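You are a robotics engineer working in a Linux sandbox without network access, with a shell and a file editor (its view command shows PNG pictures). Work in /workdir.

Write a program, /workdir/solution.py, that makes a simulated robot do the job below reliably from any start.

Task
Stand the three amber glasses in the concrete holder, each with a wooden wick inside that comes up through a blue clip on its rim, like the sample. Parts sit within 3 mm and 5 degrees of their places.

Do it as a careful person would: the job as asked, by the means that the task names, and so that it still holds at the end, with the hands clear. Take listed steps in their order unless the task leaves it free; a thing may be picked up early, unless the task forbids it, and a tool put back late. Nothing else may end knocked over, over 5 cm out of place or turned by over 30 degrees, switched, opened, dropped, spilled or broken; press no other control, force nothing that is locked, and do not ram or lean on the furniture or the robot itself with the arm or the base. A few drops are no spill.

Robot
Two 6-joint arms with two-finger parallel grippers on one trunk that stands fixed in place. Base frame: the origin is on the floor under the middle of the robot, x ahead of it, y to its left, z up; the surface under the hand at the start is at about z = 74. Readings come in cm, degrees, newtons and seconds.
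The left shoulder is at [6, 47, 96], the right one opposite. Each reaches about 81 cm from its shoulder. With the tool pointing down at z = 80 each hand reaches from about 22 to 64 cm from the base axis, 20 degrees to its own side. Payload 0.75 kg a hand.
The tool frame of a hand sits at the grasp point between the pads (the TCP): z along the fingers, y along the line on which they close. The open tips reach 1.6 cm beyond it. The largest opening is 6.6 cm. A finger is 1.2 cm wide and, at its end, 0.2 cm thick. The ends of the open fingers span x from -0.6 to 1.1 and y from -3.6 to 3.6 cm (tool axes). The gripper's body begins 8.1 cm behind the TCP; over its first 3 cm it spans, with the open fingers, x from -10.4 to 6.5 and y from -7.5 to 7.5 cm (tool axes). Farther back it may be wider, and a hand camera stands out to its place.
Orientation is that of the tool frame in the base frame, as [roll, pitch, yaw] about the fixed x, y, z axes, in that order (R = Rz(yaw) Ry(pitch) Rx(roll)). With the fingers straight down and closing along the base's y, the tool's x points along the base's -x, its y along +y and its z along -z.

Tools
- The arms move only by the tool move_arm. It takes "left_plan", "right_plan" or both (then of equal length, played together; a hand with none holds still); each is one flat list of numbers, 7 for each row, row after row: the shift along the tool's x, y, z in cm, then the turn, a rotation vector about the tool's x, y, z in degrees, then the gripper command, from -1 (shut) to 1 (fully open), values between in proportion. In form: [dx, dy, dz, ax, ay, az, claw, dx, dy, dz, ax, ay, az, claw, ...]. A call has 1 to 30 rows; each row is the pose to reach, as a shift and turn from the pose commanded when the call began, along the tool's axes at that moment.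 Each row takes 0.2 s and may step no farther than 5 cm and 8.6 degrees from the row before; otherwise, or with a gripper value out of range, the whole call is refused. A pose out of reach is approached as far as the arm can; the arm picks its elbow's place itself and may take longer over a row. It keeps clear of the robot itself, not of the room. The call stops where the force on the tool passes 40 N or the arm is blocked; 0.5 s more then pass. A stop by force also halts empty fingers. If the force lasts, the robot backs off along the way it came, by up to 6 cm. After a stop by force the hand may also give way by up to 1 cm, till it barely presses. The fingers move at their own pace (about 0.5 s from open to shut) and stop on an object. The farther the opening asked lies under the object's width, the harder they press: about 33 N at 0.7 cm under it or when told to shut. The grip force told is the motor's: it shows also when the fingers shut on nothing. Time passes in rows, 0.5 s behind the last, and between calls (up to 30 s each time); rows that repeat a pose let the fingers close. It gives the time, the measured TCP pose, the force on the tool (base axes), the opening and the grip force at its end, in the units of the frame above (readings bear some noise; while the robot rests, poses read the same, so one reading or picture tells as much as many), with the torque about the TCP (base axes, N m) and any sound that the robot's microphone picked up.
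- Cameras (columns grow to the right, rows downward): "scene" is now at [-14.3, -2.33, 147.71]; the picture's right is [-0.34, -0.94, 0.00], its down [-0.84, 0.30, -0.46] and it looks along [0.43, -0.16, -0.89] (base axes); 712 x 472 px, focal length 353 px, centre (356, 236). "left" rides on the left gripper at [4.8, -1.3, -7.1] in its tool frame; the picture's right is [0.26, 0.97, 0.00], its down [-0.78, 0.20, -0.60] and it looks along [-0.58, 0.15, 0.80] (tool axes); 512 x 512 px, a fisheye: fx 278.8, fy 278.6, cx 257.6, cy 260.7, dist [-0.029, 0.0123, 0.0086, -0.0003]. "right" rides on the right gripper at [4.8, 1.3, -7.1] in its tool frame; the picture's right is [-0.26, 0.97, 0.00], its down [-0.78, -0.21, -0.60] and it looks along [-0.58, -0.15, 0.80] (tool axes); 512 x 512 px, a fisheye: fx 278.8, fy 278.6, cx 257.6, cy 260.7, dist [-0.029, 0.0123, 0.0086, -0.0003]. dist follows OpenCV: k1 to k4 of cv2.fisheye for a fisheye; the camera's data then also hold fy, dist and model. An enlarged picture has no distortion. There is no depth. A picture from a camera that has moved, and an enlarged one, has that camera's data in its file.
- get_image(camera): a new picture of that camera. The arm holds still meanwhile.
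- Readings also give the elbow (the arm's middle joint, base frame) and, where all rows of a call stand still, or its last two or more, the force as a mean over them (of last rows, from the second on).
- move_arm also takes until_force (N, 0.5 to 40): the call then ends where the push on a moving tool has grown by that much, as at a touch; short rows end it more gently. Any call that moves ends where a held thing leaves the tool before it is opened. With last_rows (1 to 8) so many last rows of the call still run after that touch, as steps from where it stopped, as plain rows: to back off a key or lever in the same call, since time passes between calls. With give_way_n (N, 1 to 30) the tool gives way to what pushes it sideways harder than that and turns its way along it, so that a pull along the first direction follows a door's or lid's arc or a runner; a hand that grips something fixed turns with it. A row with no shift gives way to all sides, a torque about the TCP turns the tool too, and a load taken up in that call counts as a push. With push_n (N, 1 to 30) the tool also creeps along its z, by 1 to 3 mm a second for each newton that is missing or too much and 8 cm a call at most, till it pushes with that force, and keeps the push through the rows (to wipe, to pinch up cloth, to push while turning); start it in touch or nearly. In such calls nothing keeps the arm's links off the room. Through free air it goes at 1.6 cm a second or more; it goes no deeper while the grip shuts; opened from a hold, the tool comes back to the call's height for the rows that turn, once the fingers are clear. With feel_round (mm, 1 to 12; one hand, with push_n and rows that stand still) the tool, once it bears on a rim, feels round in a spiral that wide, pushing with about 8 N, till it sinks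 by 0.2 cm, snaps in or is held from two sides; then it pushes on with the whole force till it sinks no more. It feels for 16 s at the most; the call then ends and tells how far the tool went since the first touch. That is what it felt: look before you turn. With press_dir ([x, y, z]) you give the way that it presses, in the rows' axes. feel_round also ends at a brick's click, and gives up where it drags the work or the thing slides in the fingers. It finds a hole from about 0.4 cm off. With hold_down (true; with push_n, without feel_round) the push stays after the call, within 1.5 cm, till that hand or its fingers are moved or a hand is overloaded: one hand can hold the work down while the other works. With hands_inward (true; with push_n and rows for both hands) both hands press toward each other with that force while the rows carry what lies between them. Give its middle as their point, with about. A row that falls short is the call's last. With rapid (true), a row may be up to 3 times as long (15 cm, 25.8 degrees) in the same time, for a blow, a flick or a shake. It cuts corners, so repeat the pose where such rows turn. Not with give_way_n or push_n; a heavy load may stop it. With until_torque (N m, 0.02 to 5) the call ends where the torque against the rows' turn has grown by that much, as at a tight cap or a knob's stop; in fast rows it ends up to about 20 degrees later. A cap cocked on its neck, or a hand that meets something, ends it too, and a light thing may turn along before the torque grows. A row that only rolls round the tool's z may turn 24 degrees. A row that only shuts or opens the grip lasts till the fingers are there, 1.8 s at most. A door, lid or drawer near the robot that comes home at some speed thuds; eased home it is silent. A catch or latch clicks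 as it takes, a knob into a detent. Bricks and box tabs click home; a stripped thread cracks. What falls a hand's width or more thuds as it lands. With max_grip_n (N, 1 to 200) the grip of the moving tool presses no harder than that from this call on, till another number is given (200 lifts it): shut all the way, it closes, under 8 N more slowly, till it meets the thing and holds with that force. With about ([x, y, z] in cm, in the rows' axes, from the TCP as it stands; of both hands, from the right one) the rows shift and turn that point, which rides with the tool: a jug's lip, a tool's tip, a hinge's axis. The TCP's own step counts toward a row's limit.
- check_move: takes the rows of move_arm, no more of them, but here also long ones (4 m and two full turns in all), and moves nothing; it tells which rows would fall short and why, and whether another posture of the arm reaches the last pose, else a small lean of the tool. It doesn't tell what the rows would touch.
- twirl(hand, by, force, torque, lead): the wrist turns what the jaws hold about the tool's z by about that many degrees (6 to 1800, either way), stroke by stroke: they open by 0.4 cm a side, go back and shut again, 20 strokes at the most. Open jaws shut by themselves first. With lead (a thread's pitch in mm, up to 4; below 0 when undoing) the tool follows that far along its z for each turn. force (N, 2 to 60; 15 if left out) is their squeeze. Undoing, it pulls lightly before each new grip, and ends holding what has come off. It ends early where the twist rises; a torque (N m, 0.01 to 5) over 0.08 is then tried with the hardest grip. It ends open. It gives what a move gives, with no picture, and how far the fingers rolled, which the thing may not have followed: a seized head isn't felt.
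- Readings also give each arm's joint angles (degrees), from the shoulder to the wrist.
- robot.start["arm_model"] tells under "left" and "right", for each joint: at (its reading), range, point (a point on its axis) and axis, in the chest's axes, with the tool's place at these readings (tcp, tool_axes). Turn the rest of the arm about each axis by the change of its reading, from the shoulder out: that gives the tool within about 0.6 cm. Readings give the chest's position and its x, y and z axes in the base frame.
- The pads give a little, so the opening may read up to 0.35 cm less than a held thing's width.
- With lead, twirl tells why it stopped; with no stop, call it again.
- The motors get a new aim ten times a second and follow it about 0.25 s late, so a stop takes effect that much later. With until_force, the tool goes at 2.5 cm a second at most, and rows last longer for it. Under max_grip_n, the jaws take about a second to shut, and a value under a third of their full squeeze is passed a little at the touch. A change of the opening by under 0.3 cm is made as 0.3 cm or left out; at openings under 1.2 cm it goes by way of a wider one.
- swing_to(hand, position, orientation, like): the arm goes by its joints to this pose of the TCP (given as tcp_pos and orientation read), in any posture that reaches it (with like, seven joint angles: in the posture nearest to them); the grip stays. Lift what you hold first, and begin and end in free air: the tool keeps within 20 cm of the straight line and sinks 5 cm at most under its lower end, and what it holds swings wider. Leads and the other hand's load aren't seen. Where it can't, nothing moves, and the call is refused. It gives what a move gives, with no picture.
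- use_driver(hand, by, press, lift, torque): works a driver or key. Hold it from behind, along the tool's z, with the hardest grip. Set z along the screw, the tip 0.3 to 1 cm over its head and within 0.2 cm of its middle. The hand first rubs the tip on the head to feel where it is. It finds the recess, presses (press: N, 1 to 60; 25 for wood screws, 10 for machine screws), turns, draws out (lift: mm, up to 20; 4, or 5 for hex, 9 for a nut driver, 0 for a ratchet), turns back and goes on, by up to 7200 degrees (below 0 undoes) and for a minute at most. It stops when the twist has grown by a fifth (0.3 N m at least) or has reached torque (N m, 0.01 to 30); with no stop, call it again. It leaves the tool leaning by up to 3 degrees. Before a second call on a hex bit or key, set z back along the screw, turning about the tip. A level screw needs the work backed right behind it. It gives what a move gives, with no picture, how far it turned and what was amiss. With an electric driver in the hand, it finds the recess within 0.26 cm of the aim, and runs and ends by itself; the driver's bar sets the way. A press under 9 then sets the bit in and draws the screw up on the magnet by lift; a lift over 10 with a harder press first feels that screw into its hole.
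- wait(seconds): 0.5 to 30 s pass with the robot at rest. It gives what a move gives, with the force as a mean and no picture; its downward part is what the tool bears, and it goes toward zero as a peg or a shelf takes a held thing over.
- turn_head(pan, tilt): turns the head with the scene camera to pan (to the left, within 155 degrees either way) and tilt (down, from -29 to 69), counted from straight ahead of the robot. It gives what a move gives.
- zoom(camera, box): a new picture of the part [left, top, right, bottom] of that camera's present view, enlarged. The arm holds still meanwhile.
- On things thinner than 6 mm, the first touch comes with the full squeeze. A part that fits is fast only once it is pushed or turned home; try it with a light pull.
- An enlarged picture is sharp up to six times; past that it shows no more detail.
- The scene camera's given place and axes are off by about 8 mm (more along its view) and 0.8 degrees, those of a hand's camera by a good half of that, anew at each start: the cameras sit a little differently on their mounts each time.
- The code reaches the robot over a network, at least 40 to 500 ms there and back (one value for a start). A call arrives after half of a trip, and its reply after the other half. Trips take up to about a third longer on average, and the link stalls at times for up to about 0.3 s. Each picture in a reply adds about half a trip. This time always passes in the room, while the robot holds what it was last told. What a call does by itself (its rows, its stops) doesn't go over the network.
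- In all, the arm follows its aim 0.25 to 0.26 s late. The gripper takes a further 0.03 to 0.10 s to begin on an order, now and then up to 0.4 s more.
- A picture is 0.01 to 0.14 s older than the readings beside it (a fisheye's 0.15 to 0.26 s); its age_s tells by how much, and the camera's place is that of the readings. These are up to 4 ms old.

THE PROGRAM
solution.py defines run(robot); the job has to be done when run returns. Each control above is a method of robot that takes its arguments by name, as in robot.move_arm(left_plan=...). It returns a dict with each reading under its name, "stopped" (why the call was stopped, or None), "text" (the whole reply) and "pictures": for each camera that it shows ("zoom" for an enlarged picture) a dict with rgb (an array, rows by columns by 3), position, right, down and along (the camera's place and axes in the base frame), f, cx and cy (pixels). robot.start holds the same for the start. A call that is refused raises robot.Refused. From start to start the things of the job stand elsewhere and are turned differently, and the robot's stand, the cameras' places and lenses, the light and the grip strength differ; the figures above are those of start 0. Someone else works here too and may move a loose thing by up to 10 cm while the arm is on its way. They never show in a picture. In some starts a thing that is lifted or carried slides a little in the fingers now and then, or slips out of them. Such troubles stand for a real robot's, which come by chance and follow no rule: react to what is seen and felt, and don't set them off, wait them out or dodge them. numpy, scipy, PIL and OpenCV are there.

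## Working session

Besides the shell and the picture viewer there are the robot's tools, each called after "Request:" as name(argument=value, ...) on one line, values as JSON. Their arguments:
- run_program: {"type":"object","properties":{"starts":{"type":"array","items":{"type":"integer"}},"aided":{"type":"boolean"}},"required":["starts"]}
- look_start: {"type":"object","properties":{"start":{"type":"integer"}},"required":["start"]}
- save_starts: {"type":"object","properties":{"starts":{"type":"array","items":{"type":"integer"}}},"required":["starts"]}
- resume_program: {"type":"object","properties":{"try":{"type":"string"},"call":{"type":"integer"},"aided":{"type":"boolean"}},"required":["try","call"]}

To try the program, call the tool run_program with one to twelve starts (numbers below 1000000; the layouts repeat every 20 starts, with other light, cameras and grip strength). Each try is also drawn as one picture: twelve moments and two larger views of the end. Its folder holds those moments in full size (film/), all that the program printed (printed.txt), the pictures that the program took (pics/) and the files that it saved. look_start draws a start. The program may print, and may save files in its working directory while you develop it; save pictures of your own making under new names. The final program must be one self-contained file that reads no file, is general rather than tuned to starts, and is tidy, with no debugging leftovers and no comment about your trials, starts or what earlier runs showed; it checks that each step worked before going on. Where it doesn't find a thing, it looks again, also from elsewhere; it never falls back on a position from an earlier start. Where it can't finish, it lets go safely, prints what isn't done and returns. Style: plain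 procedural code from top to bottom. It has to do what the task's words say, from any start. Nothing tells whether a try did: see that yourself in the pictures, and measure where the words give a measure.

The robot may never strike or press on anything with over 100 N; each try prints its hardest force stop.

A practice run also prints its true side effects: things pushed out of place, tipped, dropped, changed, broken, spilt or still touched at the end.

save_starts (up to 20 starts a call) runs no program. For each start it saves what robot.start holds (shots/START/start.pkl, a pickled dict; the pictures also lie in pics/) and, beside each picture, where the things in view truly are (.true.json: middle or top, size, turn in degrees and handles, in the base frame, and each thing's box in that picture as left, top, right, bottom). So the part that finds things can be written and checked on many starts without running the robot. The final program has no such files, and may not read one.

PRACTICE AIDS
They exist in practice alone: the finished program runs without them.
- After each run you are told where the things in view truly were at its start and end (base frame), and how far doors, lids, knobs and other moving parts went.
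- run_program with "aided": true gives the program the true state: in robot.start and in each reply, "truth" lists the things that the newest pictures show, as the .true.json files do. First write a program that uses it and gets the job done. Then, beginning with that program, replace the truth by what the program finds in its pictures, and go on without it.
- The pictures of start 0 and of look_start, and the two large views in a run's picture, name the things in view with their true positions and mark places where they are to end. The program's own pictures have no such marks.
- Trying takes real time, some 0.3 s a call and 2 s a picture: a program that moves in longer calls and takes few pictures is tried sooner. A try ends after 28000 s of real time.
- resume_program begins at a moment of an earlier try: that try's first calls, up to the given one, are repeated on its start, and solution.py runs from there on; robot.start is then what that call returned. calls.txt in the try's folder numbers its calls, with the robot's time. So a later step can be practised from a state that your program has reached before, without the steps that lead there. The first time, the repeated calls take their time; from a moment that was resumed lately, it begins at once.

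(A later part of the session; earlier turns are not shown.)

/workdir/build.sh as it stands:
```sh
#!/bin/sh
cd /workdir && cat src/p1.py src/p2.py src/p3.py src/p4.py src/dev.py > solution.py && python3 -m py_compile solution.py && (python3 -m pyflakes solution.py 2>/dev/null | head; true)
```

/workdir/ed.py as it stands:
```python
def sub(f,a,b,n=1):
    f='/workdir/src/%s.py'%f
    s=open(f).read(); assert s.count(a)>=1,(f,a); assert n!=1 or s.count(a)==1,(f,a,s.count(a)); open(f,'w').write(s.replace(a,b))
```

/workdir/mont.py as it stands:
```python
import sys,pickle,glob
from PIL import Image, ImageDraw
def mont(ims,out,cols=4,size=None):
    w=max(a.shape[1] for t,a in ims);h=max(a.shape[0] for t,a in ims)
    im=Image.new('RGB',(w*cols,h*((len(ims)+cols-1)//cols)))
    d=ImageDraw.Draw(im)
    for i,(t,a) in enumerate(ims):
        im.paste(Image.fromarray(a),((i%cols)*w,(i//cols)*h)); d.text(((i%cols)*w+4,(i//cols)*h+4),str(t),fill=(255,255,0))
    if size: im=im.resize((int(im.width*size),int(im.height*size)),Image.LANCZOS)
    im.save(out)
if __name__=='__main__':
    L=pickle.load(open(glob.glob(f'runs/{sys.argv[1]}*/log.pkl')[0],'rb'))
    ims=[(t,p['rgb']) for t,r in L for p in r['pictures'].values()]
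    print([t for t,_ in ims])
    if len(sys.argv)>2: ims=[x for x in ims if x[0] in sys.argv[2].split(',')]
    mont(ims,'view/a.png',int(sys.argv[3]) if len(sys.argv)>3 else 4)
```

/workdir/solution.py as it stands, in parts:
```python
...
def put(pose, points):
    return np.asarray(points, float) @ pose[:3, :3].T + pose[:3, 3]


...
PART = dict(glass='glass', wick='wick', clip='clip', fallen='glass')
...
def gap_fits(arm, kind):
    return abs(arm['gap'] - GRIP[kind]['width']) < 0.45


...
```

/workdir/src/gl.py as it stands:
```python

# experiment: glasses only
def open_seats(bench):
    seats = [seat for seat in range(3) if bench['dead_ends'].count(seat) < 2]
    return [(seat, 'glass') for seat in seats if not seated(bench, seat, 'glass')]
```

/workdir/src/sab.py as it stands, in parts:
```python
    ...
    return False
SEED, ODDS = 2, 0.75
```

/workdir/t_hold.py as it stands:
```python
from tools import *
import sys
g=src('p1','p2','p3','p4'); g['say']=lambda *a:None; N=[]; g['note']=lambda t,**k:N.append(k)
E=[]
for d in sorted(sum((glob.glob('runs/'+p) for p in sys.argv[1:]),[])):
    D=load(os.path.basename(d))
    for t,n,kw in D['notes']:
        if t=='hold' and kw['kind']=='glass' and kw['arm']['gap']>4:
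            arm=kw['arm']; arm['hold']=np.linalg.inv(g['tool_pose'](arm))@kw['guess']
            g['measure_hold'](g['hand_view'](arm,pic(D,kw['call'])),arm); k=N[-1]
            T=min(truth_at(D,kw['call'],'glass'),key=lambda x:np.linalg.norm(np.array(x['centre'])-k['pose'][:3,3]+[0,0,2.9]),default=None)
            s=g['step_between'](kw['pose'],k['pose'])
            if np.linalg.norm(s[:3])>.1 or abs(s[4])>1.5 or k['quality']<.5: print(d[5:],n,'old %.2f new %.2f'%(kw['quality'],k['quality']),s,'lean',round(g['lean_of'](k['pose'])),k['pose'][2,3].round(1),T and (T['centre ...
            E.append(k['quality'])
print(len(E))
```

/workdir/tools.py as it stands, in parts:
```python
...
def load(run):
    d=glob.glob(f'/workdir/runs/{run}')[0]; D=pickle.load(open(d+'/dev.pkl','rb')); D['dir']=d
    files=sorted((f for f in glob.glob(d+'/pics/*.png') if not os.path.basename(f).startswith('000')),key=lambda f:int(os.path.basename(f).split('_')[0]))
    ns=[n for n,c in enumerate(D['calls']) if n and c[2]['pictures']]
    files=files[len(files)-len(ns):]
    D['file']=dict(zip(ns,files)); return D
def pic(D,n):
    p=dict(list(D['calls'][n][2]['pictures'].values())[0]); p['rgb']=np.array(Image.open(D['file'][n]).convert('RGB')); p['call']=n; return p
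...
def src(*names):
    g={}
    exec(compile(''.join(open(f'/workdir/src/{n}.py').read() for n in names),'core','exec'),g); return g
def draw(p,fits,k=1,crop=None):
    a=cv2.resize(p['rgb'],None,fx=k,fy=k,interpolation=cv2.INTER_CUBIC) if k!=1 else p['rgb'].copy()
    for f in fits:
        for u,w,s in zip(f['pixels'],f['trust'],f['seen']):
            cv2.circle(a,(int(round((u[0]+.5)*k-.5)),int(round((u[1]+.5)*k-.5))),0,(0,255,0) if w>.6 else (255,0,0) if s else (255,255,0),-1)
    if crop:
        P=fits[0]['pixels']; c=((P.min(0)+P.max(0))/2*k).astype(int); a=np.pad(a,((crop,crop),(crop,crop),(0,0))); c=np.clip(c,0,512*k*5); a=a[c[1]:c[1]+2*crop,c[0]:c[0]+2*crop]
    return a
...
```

```bash
cd /workdir && python3 - <<'E'
from tools import *
g=src('p1','p2','p3','p4'); g['say']=lambda *a:None; g['note']=lambda t,**k:None
D=load('027_start13'); kw=[kw for t,n,kw in D['notes'] if t=='hold' and n==70][0]
print(g['step_between'](kw['guess'],kw['pose']))
v=g['hand_view'](kw['arm'],pic(D,70)); v['clear'][:]=1; ims=[]
for drop in (0,.5,1):
  for s in (.15,.25,.4):
    p,q=g['fit'](v,g['glass_outline'],g['raised'](kw['guess'],-drop),(0.4,0.08,0.4,1,6,0.1),s); print(drop,s,round(q,2),g['step_between'](kw['guess'],p))
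    if (drop,s) in ((0,.15),(0,.4)): ims.append(draw(pic(D,70),[v['fit']],2,300))
Image.fromarray(np.hstack(ims)).save('view/a.png')
E
```

```text
[-0.03  0.01  0.04  0.21 -2.1  -0.  ]
0 0.15 0.52 [-0.03  0.    0.04  0.22 -2.08 -0.  ]
0 0.25 0.44 [ 0.76 -0.08 -0.23  0.72 -3.96  0.  ]
0 0.4 0.45 [ 0.77 -0.08 -0.23  0.71 -3.97  0.  ]
0.5 0.15 0.36 [-0.1   0.03 -0.04 -0.51 -5.03 -0.  ]
0.5 0.25 0.46 [ 0.77 -0.08 -0.23  0.63 -3.99 -0.  ]
0.5 0.4 0.45 [ 0.77 -0.08 -0.23  0.65 -3.99  0.  ]
1 0.15 0.11 [ 0.5  -0.02 -1.21 -0.15 -2.7   0.  ]
1 0.25 0.1 [ 0.49 -0.02 -1.18 -0.23 -3.42 -0.  ]
1 0.4 0.51 [-0.03  0.01  0.04  0.21 -2.1  -0.  ]
```

View /workdir/view/a.png

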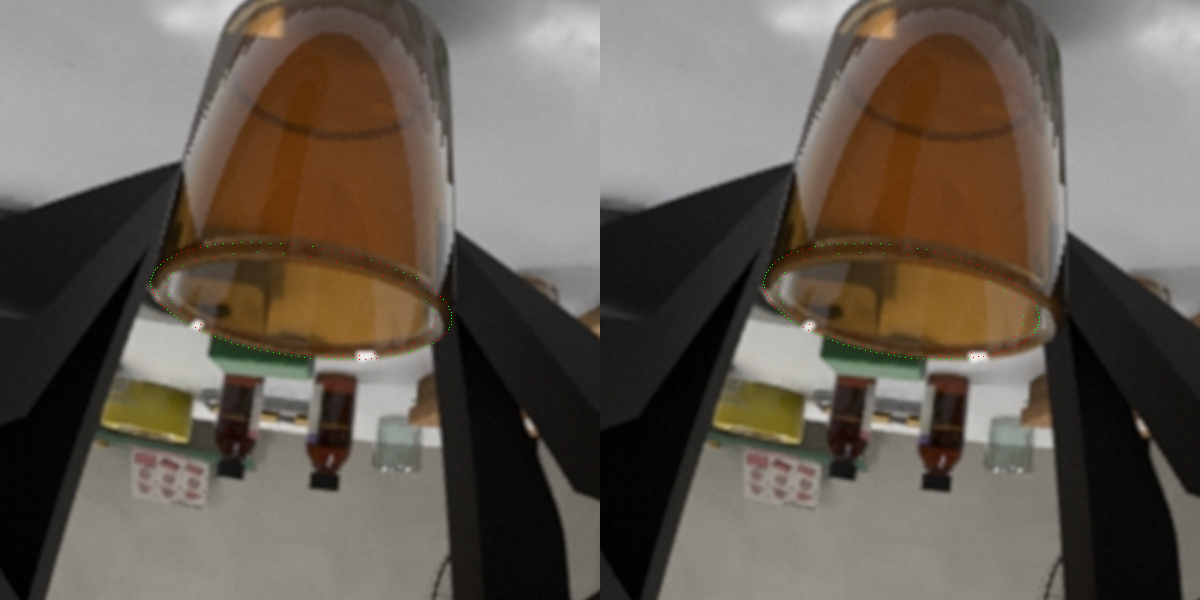

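```bash
cd /workdir && python3 - <<'E'
from ed import sub
sub('p4','''    elif kind == 'glass':
        slid =''','''    elif kind == 'glass':
        if put(inv(guess), view['camera'][:3, 3])[2] < 1:      # from the side the rim doesn't show
            return gap_fits(arm, kind)
        slid =''')
sub('p4','''                                 (0.4, 0.08, 0.4, 1, 6, 0.1), 0.4)''','''                                 (0.4, 0.08, 0.4, 1, 6, 0.1), 0.15, 0.4)''')
sub('p4','''    if quality < (0.3 if PART[kind] == 'glass' else 0.5) or''','''    if quality < dict(glass=0.38, fallen=0.3, wick=0.5, clip=0.5)[kind] or''')
E
time python3 t_hold.py '027*' '019*'; sed -i 's/^SEED, ODDS = 2, 0.75/SEED, ODDS = 2, 0.75/' src/sab.py; ./build.sh && cat src/sab.py src/gl.py >> solution.py && python3 -m py_compile solution.py
```

```text
027_start1 188 old 0.21 new 0.49 [ 0.45  0.14  0.11 -4.2   7.62  0.24] lean 20 83.4 (83.60000000000001, 22)
027_start10 52 old 0.36 new 0.36 [ 0.   -0.   -0.    0.02 -0.02 -0.  ] lean 15 80.7 (81.60000000000001, 56)
027_start14 176 old 0.28 new 0.73 [ -7.33  24.7    0.98  -6.58 -15.83  40.49] lean 0 83.6 (81.0, 0)
027_start17 55 old 0.41 new 0.86 [ -0.59  -0.03  -0.    -1.89 -23.47   0.48] lean 46 79.7 (80.60000000000001, 46)
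146
real	1m39.778s
user	1m39.268s
sys	0m0.509s
```

Request:
run_program(starts=[1,4,10,17,15,16], aided=true)

```text
start 1: the program ran to its end; ended at 583 s after 220 calls; force stops 0; side effects: none; picture: runs/028_start1/film.png
truly, at the start (base frame, cm): amber glass middle [41.8, 36.2, 76.9], turned 145.0 degrees; wooden wick middle [46.6, -4.3, 79.4], turned -78.0 degrees; blue centring clip middle [32.5, -17.7, 75.1], turned 33.0 degrees; amber glass middle [31.3, 17.1, 76.9], turned -38.0 degrees; wooden wick middle [46.9, -8.5, 79.4], turned -98.0 degrees; blue centring clip middle [33.8, -0.6, 75.1], turned -153.0 degrees; amber glass middle [32.6, 38.4, 76.9], turned -42.0 degrees; wooden wick middle [47.2, -12.6, 79.4], turned -71.0 degrees; blue centring clip middle [47.4, -26.2, 75.1], turned -159.0 degrees; wick rack middle [46.9, -8.5, 74.9], turned -86.0 degrees; desk socket switch middle [57.3, -15.5, 77.0], turned to 12.0 degrees (shut -12.0, open 12.0); warming table plug middle [57.6, -19.7, 78.0], turned 90.0 degrees; grey concrete holder middle [45.5, 13.0, 75.1], turned -90.0 degrees; green felt pad middle [58.0, 25.0, 75.1]; black bottle cap middle [66.0, 31.0, 83.2], turned 74.0 degrees; glued sample middle [46.1, 46.0, 79.5], turned -90.0 degrees
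truly, at the end (base frame, cm): amber glass middle [45.5, 21.2, 78.1], turned -155.0 degrees; wooden wick middle [46.6, -4.3, 79.4], turned -78.0 degrees; blue centring clip middle [32.5, -17.7, 75.1], turned 33.0 degrees; amber glass middle [45.5, 4.8, 78.1], turned -38.0 degrees; wooden wick middle [46.9, -8.5, 79.4], turned -98.0 degrees; blue centring clip middle [33.8, -0.6, 75.1], turned -153.0 degrees; amber glass middle [45.5, 13.0, 78.1], turned -83.0 degrees; wooden wick middle [47.2, -12.6, 79.4], turned -71.0 degrees; blue centring clip middle [47.4, -26.2, 75.1], turned -159.0 degrees; glued sample middle [46.1, 46.0, 79.5], turned -90.0 degrees; gift box lid middle [60.0, 44.5, 77.1], turned 86.0 degrees; brown gift box middle [60.0, 44.5, 75.7], turned 86.0 degrees; black bottle cap middle [66.0, 31.0, 83.2], turned 74.0 degrees; green felt pad middle [58.0, 25.0, 75.1]; warming table plug middle [57.6, -19.7, 78.0], turned 90.0 degrees; grey concrete holder middle [45.5, 13.0, 75.1], turned -90.0 degrees
truly, parts that move: desk socket switch turns from -12 (shut) to 12 (open) degrees: 12 at the start, 12 to 12 on the way, 12 at the end; scale power key slides from 0 (shut) to 2 (open) mm: -0 at the start, -0 to -0 on the way, -0 at the end; scale tare key slides from 0 (shut) to 2 (open) mm: -0 at the start, -0 to -0 on the way, -0 at the end; brown clothes peg jaw turns from 0 (shut) to 12 (open) degrees: -0 at the start, -0 to -0 on the way, -0 at the end
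99 SLIP glass [44.2 25.4 84.1] ([43.5, 29.3, 76.9], 0) 0.0
99 TROUBLE
99 lost glass [44.47 25.31 84.1 ]
124 SLIP glass [45.5 21.  83.2] ([45.5, 21.2, 78.1], 0) 4.86
124 stuck glass
124 TROUBLE
157 SLIP glass [36.9 18.3 83.8] ([34.5, 17.7, 76.9], 0) 0.08
157 TROUBLE
157 lost glass [36.95 18.25 83.76]
181 SLIP glass [45.4 21.  83.7] ([45.4, 21.2, 78.1], 0) 0.0
181 TROUBLE
181 lost glass [45.66 20.88 83.77]
Not done: the wick of pocket 1
Not done: the clip of pocket 1
Not done: the wick of pocket 2
Not done: the clip of pocket 2
Not done: the wick of pocket 3
Not done: the clip of pocket 3
calls 220 cpu 42

start 4: the program ran to its end; ended at 528 s after 235 calls; force stops 0; side effects: none; picture: runs/028_start4/film.png
truly, at the start (base frame, cm): amber glass middle [43.5, 17.9, 76.9], turned -26.0 degrees; wooden wick middle [44.4, -25.2, 79.4], turned -77.0 degrees; blue centring clip middle [40.9, 3.5, 75.1], turned -63.0 degrees; amber glass middle [34.6, 20.5, 76.9], turned -73.0 degrees; wooden wick middle [44.7, -29.4, 79.4], turned -97.0 degrees; blue centring clip middle [36.3, -20.2, 75.1], turned -113.0 degrees; amber glass middle [38.4, -8.0, 76.9], turned 132.0 degrees; wooden wick middle [45.0, -33.5, 79.4], turned -70.0 degrees; blue centring clip middle [31.7, -35.2, 74.7], turned 87.0 degrees; wick rack middle [44.7, -29.4, 74.9], turned -85.0 degrees; grey concrete holder middle [50.5, -2.0, 75.1], turned -90.0 degrees; desk socket switch middle [62.3, -30.5, 77.0], turned to 12.0 degrees (shut -12.0, open 12.0); glued sample middle [42.9, 33.1, 79.5], turned -81.0 degrees; warming table plug middle [62.6, -34.7, 78.0], turned 90.0 degrees; green felt pad middle [63.0, 10.0, 75.1]; black bottle cap middle [71.0, 16.0, 83.2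], turned 74.0 degrees
truly, at the end (base frame, cm): amber glass middle [50.6, -10.1, 78.1], turned -66.0 degrees; wooden wick middle [44.4, -25.2, 79.4], turned -77.0 degrees; blue centring clip middle [40.9, 3.5, 75.1], turned -63.0 degrees; amber glass middle [50.4, 6.3, 78.1], turned -83.0 degrees; wooden wick middle [44.7, -29.4, 79.4], turned -97.0 degrees; blue centring clip middle [36.3, -20.2, 75.1], turned -113.0 degrees; amber glass middle [50.5, -2.0, 78.1], turned 131.0 degrees; wooden wick middle [45.0, -33.5, 79.4], turned -70.0 degrees; blue centring clip middle [31.7, -35.2, 74.7], turned 87.0 degrees; glued sample middle [42.9, 33.1, 79.5], turned -81.0 degrees; wick rack middle [44.7, -29.4, 74.9], turned -85.0 degrees; warming table plug middle [62.6, -34.7, 78.0], turned 90.0 degrees; desk socket switch middle [62.3, -30.5, 77.0], turned to 12.0 degrees (shut -12.0, open 12.0); gift box lid middle [65.0, 29.5, 77.1], turned 86.0 degrees; brown gift box middle [65.0, 29.5, 75.7], turned 86.0 degrees
truly, parts that move: desk socket switch turns from -12 (shut) to 12 (open) degrees: 12 at the start, 12 to 12 on the way, 12 at the end; brown clothes peg jaw turns from 0 (shut) to 12 (open) degrees: -0 at the start, -0 to -0 on the way, -0 at the end
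46 SLIP glass [50.1 -2.2 83.8] ([50.5, -2.0, 78.1], 0) 0.0
46 TROUBLE
46 lost glass [50.16 -2.02 83.85]
64 SLIP glass [50.1 -1.9 83.3] ([50.5, -2.1, 78.2], 1) 4.83
64 TROUBLE
98 SLIP glass [50.2 -2.  82.7] ([50.5, -1.9, 78.1], 0) 4.83
98 stuck glass
98 TROUBLE
129 SLIP glass [50.1 -2.2 82.7] ([50.4, -1.9, 78.1], 0) 4.83
129 stuck glass
129 TROUBLE
Not done: the wick of pocket 1
Not done: the clip of pocket 1
Not done: the wick of pocket 2
Not done: the clip of pocket 2
Not done: the wick of pocket 3
Not done: the clip of pocket 3
calls 235 cpu 50

start 10: the program ran to its end; ended at 566 s after 239 calls; force stops 0; side effects: none; picture: runs/028_start10/film.png
truly, at the start (base frame, cm): amber glass middle [33.6, 37.3, 76.9], turned -165.0 degrees; wooden wick middle [50.1, -15.1, 79.4], turned -92.0 degrees; blue centring clip middle [36.0, -7.6, 75.1], turned 60.0 degrees; amber glass middle [28.5, 14.1, 76.9], turned 89.0 degrees; wooden wick middle [49.4, -19.2, 79.4], turned -112.0 degrees; blue centring clip middle [35.2, -16.9, 75.1], turned 66.0 degrees; amber glass middle [34.4, 22.6, 76.9], turned 19.0 degrees; wooden wick middle [48.7, -23.4, 79.4], turned -85.0 degrees; blue centring clip middle [39.8, -32.8, 75.1], turned 170.0 degrees; grey concrete holder middle [45.5, 3.0, 75.1], turned -90.0 degrees; glued sample middle [44.7, 31.4, 79.5], turned -91.0 degrees; wick rack middle [49.4, -19.2, 74.9], turned -100.0 degrees; green felt pad middle [58.0, 15.0, 75.1]; black bottle cap middle [66.0, 21.0, 83.2], turned 74.0 degrees; desk socket switch middle [57.3, -25.5, 77.0], turned to 12.0 degrees (shut -12.0, open 12.0); warming table plug middle [57.6, -29.7, 78.0], turned 90.0 degrees
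truly, at the end (base frame, cm): amber glass middle [45.4, 11.2, 78.1], turned 165.0 degrees; wooden wick middle [50.1, -15.1, 79.4], turned -92.0 degrees; blue centring clip middle [36.0, -7.6, 75.1], turned 60.0 degrees; amber glass middle [45.5, -5.3, 78.1], turned 37.0 degrees; wooden wick middle [49.4, -19.2, 79.4], turned -112.0 degrees; blue centring clip middle [35.2, -16.9, 75.1], turned 66.0 degrees; amber glass middle [45.4, 3.0, 78.1], turned -98.0 degrees; wooden wick middle [48.7, -23.4, 79.4], turned -85.0 degrees; blue centring clip middle [39.8, -32.8, 75.1], turned 170.0 degrees; glued sample middle [44.7, 31.4, 79.5], turned -91.0 degrees; warming table plug middle [57.6, -29.7, 78.0], turned 90.0 degrees; gift box lid middle [60.0, 34.5, 77.1], turned 86.0 degrees; desk socket switch middle [57.3, -25.5, 77.0], turned to 12.0 degrees (shut -12.0, open 12.0); brown gift box middle [60.0, 34.5, 75.7], turned 86.0 degrees; wick rack middle [49.4, -19.2, 74.9], turned -100.0 degrees; black bottle cap middle [66.0, 21.0, 83.2], turned 74.0 degrees
truly, parts that move: desk socket switch turns from -12 (shut) to 12 (open) degrees: 12 at the start, 12 to 12 on the way, 12 at the end; brown clothes peg jaw turns from 0 (shut) to 12 (open) degrees: -0 at the start, -0 to -0 on the way, -0 at the end
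48 SLIP glass [45.6 -5.4 83.5] ([45.7, -5.2, 78.2], 2) 4.8
48 TROUBLE
77 SLIP glass [41.9 -1.6 83.3] ([38.6, 1.1, 76.9], 0) 0.0
77 TROUBLE
77 lost glass [41.94 -1.57 83.41]
99 SLIP glass [45.5 -5.2 82.8] ([45.5, -5.2, 78.1], 0) 4.83
99 stuck glass
99 TROUBLE
154 SLIP glass [44.5  4.6 84. ] ([45.5, -5.3, 78.1], 0) 0.06
154 TROUBLE
154 lost glass [44.48  4.45 83.98]
168 fallen [34.54  9.76 79.01] -179.43868192512497 -178.39133580749655
168 fallen [35. 10.] left 50 0 None
Not done: the wick of pocket 1
Not done: the clip of pocket 1
Not done: the wick of pocket 2
Not done: the clip of pocket 2
Not done: the wick of pocket 3
Not done: the clip of pocket 3
calls 239 cpu 49

start 17: the program ran to its end; ended at 915 s after 347 calls; force stops 0; side effects: none; picture: runs/028_start17/film.png
truly, at the start (base frame, cm): amber glass middle [49.3, 27.5, 76.9], turned -16.0 degrees; wooden wick middle [45.7, -10.3, 79.4], turned -48.0 degrees; blue centring clip middle [36.6, 9.1, 75.1], turned 119.0 degrees; amber glass middle [41.1, 24.5, 76.9], turned -162.0 degrees; wooden wick middle [48.1, -13.8, 79.4], turned -68.0 degrees; blue centring clip middle [40.5, -27.3, 75.1], turned 145.0 degrees; amber glass middle [32.9, 30.1, 76.9], turned -99.0 degrees; wooden wick middle [50.4, -17.3, 79.4], turned -41.0 degrees; blue centring clip middle [40.7, -0.3, 75.1], turned -134.0 degrees; wick rack middle [48.1, -13.8, 74.9], turned -56.0 degrees; grey concrete holder middle [50.5, 8.0, 75.1], turned -90.0 degrees; glued sample middle [49.9, 42.2, 79.5], turned -99.0 degrees; black bottle cap middle [71.0, 26.0, 83.2], turned 74.0 degrees; green felt pad middle [63.0, 20.0, 75.1]; gift box lid middle [65.0, 39.5, 77.1], turned 86.0 degrees; desk socket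 switch middle [62.3, -20.5, 77.0], turned to 12.0 degrees (shut -12.0, open 12.0)
truly, at the end (base frame, cm): amber glass middle [50.3, -0.1, 78.1], turned -46.0 degrees; wooden wick middle [45.7, -10.5, 79.4], turned -45.0 degrees; blue centring clip middle [36.6, 9.1, 75.1], turned 119.0 degrees; amber glass middle [34.6, -29.3, 2.5], turned -32.0 degrees; wooden wick middle [48.1, -13.8, 79.4], turned -68.0 degrees; blue centring clip middle [40.5, -27.3, 75.1], turned 145.0 degrees; amber glass middle [50.4, 16.2, 78.1], turned -59.0 degrees; wooden wick middle [50.4, -17.3, 79.4], turned -41.0 degrees; blue centring clip middle [40.5, 0.0, 75.1], turned -134.0 degrees; glued sample middle [49.9, 42.2, 79.5], turned -99.0 degrees; gift box lid middle [65.0, 39.5, 77.1], turned 86.0 degrees; brown gift box middle [65.0, 39.5, 75.7], turned 86.0 degrees; warming table plug middle [62.6, -24.7, 78.0], turned 90.0 degrees; wick rack middle [48.1, -13.8, 74.9], turned -56.0 degrees; desk socket switch middle [62.3, -20.5, 77.0], turned to 12.0 degrees (shut -12.0, open 12.0)
truly, parts that move: desk socket switch turns from -12 (shut) to 12 (open) degrees: 12 at the start, 12 to 12 on the way, 12 at the end; scale power key slides from 0 (shut) to 2 (open) mm: -0 at the start, -0 to -0 on the way, -0 at the end; brown clothes peg jaw turns from 0 (shut) to 12 (open) degrees: -0 at the start, -0 to -0 on the way, -0 at the end
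48 SLIP glass [51.4  0.1 83.3] ([50.5, -0.3, 78.1], 1) 4.82
48 stuck glass
48 TROUBLE
78 SLIP glass [50.5 -0.5 83.9] ([49.3, 27.5, 76.9], 0) 0.0
78 TROUBLE
78 lost glass [50.61 -0.37 83.99]
102 not seen glass [43.2 41.2]
102 TROUBLE
142 SLIP glass [51.5  0.  83.6] ([50.5, -0.9, 78.6], 12) 0.5
142 stuck glass
142 TROUBLE
142 lost glass [52.22  0.94 83.41]
181 SLIP glass [51.3  0.3 83.2] ([50.5, -0.4, 78.2], 4) 4.82
181 TROUBLE
The left arm did not finish a move: stopped in row 6 (left hand): the held thing left the tool; the commanded pose is now the measured one
185 TROUBLE
185 lost glass [51.31  0.36 86.76]
252 nothing to take
272 TROUBLE
299 nothing to take
319 TROUBLE
Not done: the wick of pocket 1
Not done: the clip of pocket 1
Not done: the glass of pocket 2
Not done: the wick of pocket 2
Not done: the clip of pocket 2
Not done: the wick of pocket 3
Not done: the clip of pocket 3
calls 347 cpu 72

start 15: the program ran to its end; ended at 523 s after 215 calls; force stops 0; side effects: none; picture: runs/028_start15/film.png
truly, at the start (base frame, cm): amber glass middle [49.8, 26.3, 76.9], turned 154.0 degrees; wooden wick middle [48.0, -16.2, 79.4], turned -96.0 degrees; blue centring clip middle [40.0, -6.0, 75.1], turned -148.0 degrees; amber glass middle [39.1, 17.0, 76.9], turned -7.0 degrees; wooden wick middle [47.0, -20.3, 79.4], turned -116.0 degrees; blue centring clip middle [43.3, -37.2, 75.1], turned -65.0 degrees; amber glass middle [37.7, 34.0, 76.9], turned -54.0 degrees; wooden wick middle [45.9, -24.4, 79.4], turned -89.0 degrees; blue centring clip middle [38.1, -15.8, 75.1], turned 161.0 degrees; wick rack middle [47.0, -20.3, 74.9], turned -104.0 degrees; grey concrete holder middle [50.5, 3.0, 75.1], turned -90.0 degrees; glued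 sample middle [51.2, 37.3, 79.5], turned -100.0 degrees; green felt pad middle [63.0, 15.0, 75.1]; black bottle cap middle [71.0, 21.0, 83.2], turned 74.0 degrees; gift box lid middle [65.0, 34.5, 77.1], turned 86.0 degrees; desk socket switch middle [62.3, -25.5, 77.0], turned to 12.0 degrees (shut -12.0, open 12.0)
truly, at the end (base frame, cm): amber glass middle [50.6, -5.2, 78.1], turned 73.0 degrees; wooden wick middle [48.0, -16.2, 79.4], turned -96.0 degrees; blue centring clip middle [39.5, -6.7, 75.1], turned -148.0 degrees; amber glass middle [50.5, 11.1, 78.1], turned 17.0 degrees; wooden wick middle [47.0, -20.3, 79.4], turned -116.0 degrees; blue centring clip middle [43.3, -37.2, 75.1], turned -65.0 degrees; amber glass middle [50.5, 2.8, 78.1], turned -24.0 degrees; wooden wick middle [45.9, -24.4, 79.4], turned -89.0 degrees; blue centring clip middle [38.1, -15.8, 75.1], turned 161.0 degrees; glued sample middle [51.2, 37.3, 79.5], turned -100.0 degrees; wick rack middle [47.0, -20.3, 74.9], turned -104.0 degrees; warming table plug middle [62.6, -29.7, 78.0], turned 90.0 degrees; gift box lid middle [65.0, 34.5, 77.1], turned 86.0 degrees; desk socket switch middle [62.3, -25.5, 77.0], turned to 12.0 degrees (shut -12.0, open 12.0); brown gift box middle [65.0, 34.5, 75.7], turned 86.0 degrees
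truly, parts that move: desk socket switch turns from -12 (shut) to 12 (open) degrees: 12 at the start, 12 to 12 on the way, 12 at the end; white clothes peg jaw turns from 0 (shut) to 12 (open) degrees: -0 at the start, -0 to -0 on the way, -0 at the end; brown clothes peg jaw turns from 0 (shut) to 12 (open) degrees: -0 at the start, -0 to -0 on the way, -0 at the end; scale tare key slides from 0 (shut) to 2 (open) mm: -0 at the start, -0 to -0 on the way, -0 at the end
47 SLIP glass [50.4 -5.  83.7] ([51.6, -6.3, 78.9], 39) 0.0
47 TROUBLE
47 lost glass [50.54 -5.01 83.73]
66 SLIP glass [37.2  2.8 84. ] ([42.3, -0.5, 76.9], 0) 0.0
66 TROUBLE
67 lost glass [37.31  2.82 84.23]
112 SLIP glass [50.5 -5.1 83.8] ([51.3, -5.8, 79.0], 12) 0.42
112 TROUBLE
112 lost glass [50.15 -4.44 83.87]
156 SLIP glass [50.6 -5.1 84.3] ([50.7, -5.3, 78.1], 0) 0.0
156 TROUBLE
156 lost glass [50.44 -5.28 83.88]
Not done: the wick of pocket 1
Not done: the clip of pocket 1
Not done: the wick of pocket 2
Not done: the clip of pocket 2
Not done: the wick of pocket 3
Not done: the clip of pocket 3
calls 215 cpu 44

start 16: the program ran to its end; ended at 437 s after 184 calls; force stops 0; side effects: none; picture: runs/028_start16/film.png
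truly, at the start (base frame, cm): amber glass middle [43.6, 26.1, 76.9], turned -11.0 degrees; wooden wick middle [47.3, -18.9, 79.4], turned -90.0 degrees; blue centring clip middle [35.4, -15.3, 75.1], turned -18.0 degrees; amber glass middle [33.2, 11.9, 76.9], turned -138.0 degrees; wooden wick middle [46.7, -23.1, 79.4], turned -110.0 degrees; blue centring clip middle [36.2, -0.8, 75.1], turned 134.0 degrees; amber glass middle [31.2, 31.6, 76.9], turned -178.0 degrees; wooden wick middle [46.1, -27.3, 79.4], turned -83.0 degrees; blue centring clip middle [37.2, -25.0, 75.1], turned -179.0 degrees; wick rack middle [46.7, -23.1, 74.9], turned -98.0 degrees; desk socket switch middle [57.3, -25.5, 77.0], turned to 12.0 degrees (shut -12.0, open 12.0); warming table plug middle [57.6, -29.7, 78.0], turned 90.0 degrees; grey concrete holder middle [45.5, 3.0, 75.1], turned -90.0 degrees; glued sample middle [45.2, 36.3, 79.5], turned -96.0 degrees; green felt pad middle [58.0, 15.0, 75.1]; black bottle cap middle [66.0, 21.0, 83.2], turned 74.0 degrees
truly, at the end (base frame, cm): amber glass middle [45.5, 11.3, 78.1], turned -8.0 degrees; wooden wick middle [47.3, -18.9, 79.4], turned -90.0 degrees; blue centring clip middle [35.4, -15.3, 75.1], turned -18.0 degrees; amber glass middle [45.4, -5.3, 78.1], turned -118.0 degrees; wooden wick middle [46.7, -23.1, 79.4], turned -110.0 degrees; blue centring clip middle [36.2, -0.8, 75.1], turned 134.0 degrees; amber glass middle [45.5, 3.1, 78.1], turned 162.0 degrees; wooden wick middle [46.1, -27.3, 79.4], turned -83.0 degrees; blue centring clip middle [37.2, -25.0, 75.1], turned -179.0 degrees; glued sample middle [45.2, 36.3, 79.5], turned -96.0 degrees; wick rack middle [46.7, -23.1, 74.9], turned -98.0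 degrees; warming table plug middle [57.6, -29.7, 78.0], turned 90.0 degrees; gift box lid middle [60.0, 34.5, 77.1], turned 86.0 degrees; brown gift box middle [60.0, 34.5, 75.7], turned 86.0 degrees; desk socket switch middle [57.3, -25.5, 77.0], turned to 12.0 degrees (shut -12.0, open 12.0); black bottle cap middle [66.0, 21.0, 83.2], turned 74.0 degrees
truly, parts that move: desk socket switch turns from -12 (shut) to 12 (open) degrees: 12 at the start, 12 to 12 on the way, 12 at the end; brown clothes peg jaw turns from 0 (shut) to 12 (open) degrees: -0 at the start, -0 to -0 on the way, -0 at the end
47 SLIP glass [45.3 -5.1 83.4] ([45.6, -5.2, 78.2], 1) 4.83
47 TROUBLE
76 SLIP glass [34.9  4.6 83.8] ([31.7, 6.6, 76.9], 0) 0.0
76 TROUBLE
76 lost glass [34.94  4.63 83.78]
141 SLIP glass [45.1 11.5 83.4] ([45.5, 11.1, 78.1], 0) 0.02
141 stuck glass
141 TROUBLE
141 lost glass [45.17 11.39 83.44]
Not done: the wick of pocket 1
Not done: the clip of pocket 1
Not done: the wick of pocket 2
Not done: the clip of pocket 2
Not done: the wick of pocket 3
Not done: the clip of pocket 3
calls 184 cpu 36
```

```bash
cd /workdir && cat build.sh && ls src && wc -l src/*.py && cat src/p1.py
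```

```text
#!/bin/sh
cd /workdir && cat src/p1.py src/p2.py src/p3.py src/p4.py src/dev.py > solution.py && python3 -m py_compile solution.py && (python3 -m pyflakes solution.py 2>/dev/null | head; true)
collect.py
dev.py
drop.py
gl.py
lay.py
p1.py
p2.py
p3.py
p4.py
sab.py
stairs.py
   42 src/collect.py
   32 src/dev.py
   27 src/drop.py
    5 src/gl.py
   41 src/lay.py
  284 src/p1.py
  397 src/p2.py
  254 src/p3.py
  580 src/p4.py
   26 src/sab.py
   16 src/stairs.py
 1704 total
"""Stand three glasses in the holder and give each a wick and a clip.

Lengths are in cm and angles in degrees. A pose is a 4 x 4 matrix in the base frame.
"""
import cv2
import numpy as np
from numpy.linalg import inv, norm
from scipy.optimize import least_squares
from scipy.spatial.transform import Rotation

TABLE = 74.0
UP = np.array([0.0, 0.0, 1.0])


# ---------------------------------------------------------------- geometry

def frame(rotation=None, position=(0, 0, 0)):
    pose = np.eye(4)
    pose[:3, 3] = position
    if rotation is not None:
        pose[:3, :3] = rotation
    return pose


def turn(axis, angle):
    """Rotation matrix about axis 0, 1 or 2; an array of angles gives an array of matrices."""
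    c, s = np.cos(np.radians(angle)), np.sin(np.radians(angle))
    i, j = (axis + 1) % 3, (axis + 2) % 3
    matrix = np.zeros(np.shape(angle) + (3, 3))
    matrix[..., axis, axis] = 1
    matrix[..., i, i] = matrix[..., j, j] = c
    matrix[..., j, i], matrix[..., i, j] = s, -s
    return matrix


def upright(x, y, z, yaw=0.0):
    return frame(turn(2, yaw), (x, y, z))


def raised(pose, height):
    return frame(position=height * UP) @ pose


def put(pose, points):
    return np.asarray(points, float) @ pose[:3, :3].T + pose[:3, 3]


def nudge(pose, step):
    """Shift and turn a pose along its own axes."""
    return pose @ frame(Rotation.from_rotvec(step[3:], degrees=True).as_matrix(), step[:3])


def step_between(a, b):
    change = inv(a) @ b
    return np.r_[change[:3, 3], Rotation.from_matrix(change[:3, :3]).as_rotvec(degrees=True)]


def wrap(angle, period=360):
    return (angle + period / 2) % period - period / 2


def heading(vector):
    return np.degrees(np.arctan2(vector[..., 1], vector[..., 0]))


def yaw_of(pose):
    return heading(pose[:3, 0])


def lean_of(pose):
    return np.degrees(np.arccos(np.clip(pose[2, 2], -1, 1)))


def apart(a, b):
    """Level distance between two poses."""
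    return norm(a[:2, 3] - b[:2, 3])


# ---------------------------------------------------------------- the arms

ELBOW = np.array([5.955, 0.0, 30.0])
FOREARM = 30.0
WRIST_TO_TCP = 19.975
STRETCH = 59.6                        # farthest that the wrist is sent from the shoulder
FULL_GAP = 6.6
FINGERS_DOWN = np.diag([-1.0, 1.0, -1.0])
DRAG = np.array([0.28, 0.62, 0.42, 0.12, 0.13, 0.28])   # how far friction makes each joint trail


def forward(arm, q):
    side = arm['side']
    upper = turn(2, side * q[0]) @ turn(1, q[1])
    lower = upper @ turn(1, q[2])
    tool = lower @ turn(2, side * q[3]) @ turn(1, q[4]) @ turn(2, side * q[5])
    return frame(tool, arm['shoulder'] + upper @ ELBOW + lower[:, 2] * FOREARM + tool[:, 2] * WRIST_TO_TCP)


def wrist_of(arm, pose):
    return pose[..., :3, 3] - pose[..., :3, 2] * WRIST_TO_TCP - arm['shoulder']


def inverse(arm, pose):
    """Joint angles, elbow up, for one pose or an array of poses; out of reach the arm stretches."""
    wrist = wrist_of(arm, pose)
    upper, crook = norm(ELBOW), np.arctan2(ELBOW[0], ELBOW[2])
    span = np.minimum(norm(wrist, axis=-1), STRETCH + 0.6)
    bend = np.arccos((span ** 2 - upper ** 2 - FOREARM ** 2) / (2 * upper * FOREARM))
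    slope = np.arctan2(norm(wrist[..., :2], axis=-1), wrist[..., 2])
    shoulder = np.degrees(slope - np.arctan2(FOREARM * np.sin(bend), upper + FOREARM * np.cos(bend)) - crook)
    elbow, waist = np.degrees(bend + crook), heading(wrist)
    rest = turn(1, -shoulder - elbow) @ turn(2, -waist) @ pose[..., :3, :3]
    pitch = np.degrees(np.arccos(np.clip(rest[..., 2, 2], -1, 1)))
    roll, spin = heading(rest[..., :, 2]), heading(rest[..., 2, :] * [-1, 1, 1])
    side = arm['side']
    return np.stack([side * waist, shoulder, elbow, side * roll, pitch, side * spin], -1)


def hand_axes(azimuth, tilt, roll=0.0):
    """Fingers down, leaning forward by tilt along the azimuth, with the camera behind them."""
    return turn(2, azimuth) @ turn(1, -np.asarray(tilt)) @ turn(0, roll) @ FINGERS_DOWN


def hand_angles(pose):
    return Rotation.from_matrix(pose[:3, :3] @ FINGERS_DOWN).as_euler('ZYX', degrees=True) * [1, -1, 1]


def read_pose(arm, reply):
    axes = Rotation.from_euler('xyz', reply[arm['hand'] + '_orientation'], degrees=True).as_matrix()
    return frame(axes, reply[arm['hand'] + '_tcp_pos'])


def take_readings(arm, reply):
    arm['q'] = inverse(arm, read_pose(arm, reply))
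    arm['gap'] = reply[arm['hand'] + '_finger_gap']


def make_arm(robot, hand):
    side = 1 if hand == 'right' else -1
    lens = Rotation.from_euler('ZXZ', [14.85 * side - 90, 36.7, 180], degrees=True).as_matrix()
    arm = dict(hand=hand, side=side, shoulder=np.array([6.0, -47.0 * side, 96.0]), claw=1.0, load=None,
               lags=[], way=np.zeros(6), zero=np.zeros(6), mount=frame(lens, (4.8, 1.28 * side, -7.1)))
    take_readings(arm, robot.start)
    return arm


def tool_pose(arm):
    """Where the tool truly is: the readings, corrected by the joints' zero errors."""
    return forward(arm, arm['q'] + arm['zero'])


def anchor(robot, arm):
    """Make the commanded pose a known one, at the start and after a stopped call."""
    pose = forward(arm, arm['q'] + expected_lag(arm, arm['q'][None], np.zeros((1, 6)))[0])
    angles = Rotation.from_matrix(pose[:3, :3]).as_euler('xyz', degrees=True)
    arm['sent'], arm['way'] = forward(arm, arm['q']), np.zeros(6)
    try:
        take_readings(arm, robot.swing_to(hand=arm['hand'], position=pose[:3, 3].tolist(), orientation=angles.tolist(),
                                          like=np.insert(arm['q'], 2, 0).tolist()))
        arm['sent'] = pose
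    except robot.Refused as refusal:
        print('The', arm['hand'], 'arm goes on from its readings:', refusal)


def usual_lag(q, way):
    """Friction against the way of each joint, and the sag of shoulder and elbow."""
    reach = norm(ELBOW) * np.sin(np.radians(q[:, 1] + 11)) + FOREARM * np.sin(np.radians(q[:, 1] + q[:, 2]))
    lag = way * DRAG
    lag[:, 1] -= 0.027 * reach - 0.2
    lag[:, 2] -= 0.55
    return lag


def expected_lag(arm, q, way):
    """Command minus reading for joints that move in the given ways, learnt from the earlier moves."""
    lag = usual_lag(q, way)
    if not arm['lags']:
        return lag
    seen_q, seen_way, seen_lag = map(np.array, zip(*arm['lags'][-90:]))
    surprise = seen_lag - usual_lag(seen_q, seen_way)
    count = len(seen_q)
    distance = norm(np.r_[seen_q, q][:, None] - seen_q, axis=2)
    alike = 1 + 0.5 * np.exp(-0.5 * (distance / 45) ** 2) + 0.6 * np.exp(-distance / 8)
    for j in range(6):
        ways = np.r_[seen_way[:, j], way[:, j]]
        kernel = alike * (1 + 0.3 * ways[:, None] * ways[:count])
        lag[:, j] += kernel[count:] @ np.linalg.solve(kernel[:count] + np.eye(count), surprise[:, j])
    return lag


def send(robot, arm, poses, **options):
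    """Play commanded poses, a row each, or more for a long step. Tells whether all of them were played."""
    path = [arm['sent']]
    for pose in poses:
        step = step_between(path[-1], pose)
        count = int(max(norm(step[:3]) / 4.5, norm(step[3:]) / 8)) + 1
        path += [nudge(path[-1], step * k / count) for k in range(1, count + 1)]
    for first in range(1, len(path), 30):
        batch = path[first:first + 30]
        rows = [float(v) for pose in batch for v in (*step_between(arm['sent'], pose), arm['claw'])]
        try:
            reply = robot.move_arm(**{arm['hand'] + '_plan': rows}, **options)
        except robot.Refused as refusal:
            print('A move of the', arm['hand'], 'arm was refused:', refusal)
            return False
        take_readings(arm, reply)
        arm['sent'] = batch[-1]
        short = step_between(read_pose(arm, reply), arm['sent'])
        if reply['stopped'] or norm(short[:3]) > 6 or norm(short[3:]) > 8:
            print('The', arm['hand'], 'arm did not finish a move:', reply['stopped'] or 'it fell short')
            anchor(robot, arm)
            return False
    return True


def follow(robot, arm, poses, learn=True):
    """Lead the tool through true poses, commanding each joint ahead by what it will trail. Tells whether it arrived."""
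    q = inverse(arm, np.array(poses)) - arm['zero']
    ways = [arm['way']] * 3
    for change in np.diff(np.r_[[arm['q']], q, [q[-1]] * 4], axis=0):
        ways.append(np.clip(ways[-1] + change / 0.04, -1, 1))
    ways = np.array(ways)
    eased = (ways[:-3] + ways[1:-2] + ways[2:-1] + ways[3:]) / 4
    q = np.r_[[arm['q']] * 2, q, [q[-1]] * 2]
    command = q + expected_lag(arm, q, eased)
    arm['way'] = ways[-1]
    if not send(robot, arm, [forward(arm, c) for c in command]):
        return False
    off = step_between(tool_pose(arm), poses[-1])
    note('follow', off=off, learn=learn, done=True, load=arm['load'] and arm['load']['kind'])  # DEV
    arrived = norm(off[:3]) < 1.8 and norm(off[3:]) < 3
    if not arrived: say('not arrived', off)  # DEV
    if arrived and learn:
        arm['lags'].append((arm['q'], arm['way'], command[-1] - arm['q']))
    return arrived


def blend(arm, a, b, shares):
    """Poses between two poses; the wrist goes straight, which keeps it within reach."""
    shares = np.asarray(shares)[:, None]
    angles = hand_angles(a) * (1 - shares) + hand_angles(b) * shares
    wrist = wrist_of(arm, a) * (1 - shares) + wrist_of(arm, b) * shares
    return [frame(axes, arm['shoulder'] + w + axes[:, 2] * WRIST_TO_TCP)
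            for axes, w in zip(hand_axes(*angles.T), wrist)]


def glide(robot, arm, goals, pace=3.0, learn=True):
    """Go by way of the goals, easing in and out, at no more than pace cm a row."""
    poses = [tool_pose(arm)]
    for goal in goals:
        ends = blend(arm, poses[-1], goal, np.linspace(0, 1, 9))
        steps = np.array([step_between(a, b) for a, b in zip(ends, ends[1:])])
        rows = 8 * max(norm(steps[:, :3], axis=1).max() / pace, norm(steps[:, 3:], axis=1).max() / 6)
        count = int(1.57 * rows) + 2
        poses += blend(arm, poses[-1], goal, 0.5 - 0.5 * np.cos(np.pi * np.arange(1, count + 1) / count))
    return follow(robot, arm, poses[1:], learn)


def home_in(robot, arm, goal, within, tip=np.eye(4)):
    """Come down onto a pose in two stages, again and again until the readings put the tip there."""
    for again in range(5):
        heights = (1.8, 0.8, 0) if again else (0.8, 0)
        if not all(glide(robot, arm, [raised(goal, height)], 1.0) for height in heights):
            return False
        if apart(tool_pose(arm) @ tip, goal @ tip) < within * (1 + again / 4):
            break
    return True


def set_fingers(robot, arm, gap, **options):
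    arm['claw'] = float(np.clip(2 * gap / FULL_GAP - 1, -1, 1))
    return send(robot, arm, [arm['sent']] * (5 if gap == 0 else 2), **options)


def within_reach(arm, pose):
    """The pose, drawn in toward the shoulder if it lies beyond reach."""
    wrist = wrist_of(arm, pose)
    level = np.sqrt(max((STRETCH - 1) ** 2 - wrist[2] ** 2, 1))
    pull = min(level / norm(wrist[:2]), 1) - 1
    return frame(position=(*wrist[:2] * pull, 0)) @ pose


def park_pose(arm):
    return frame(hand_axes(0, 0), (34, -42 * arm['side'], TABLE + 29))
```

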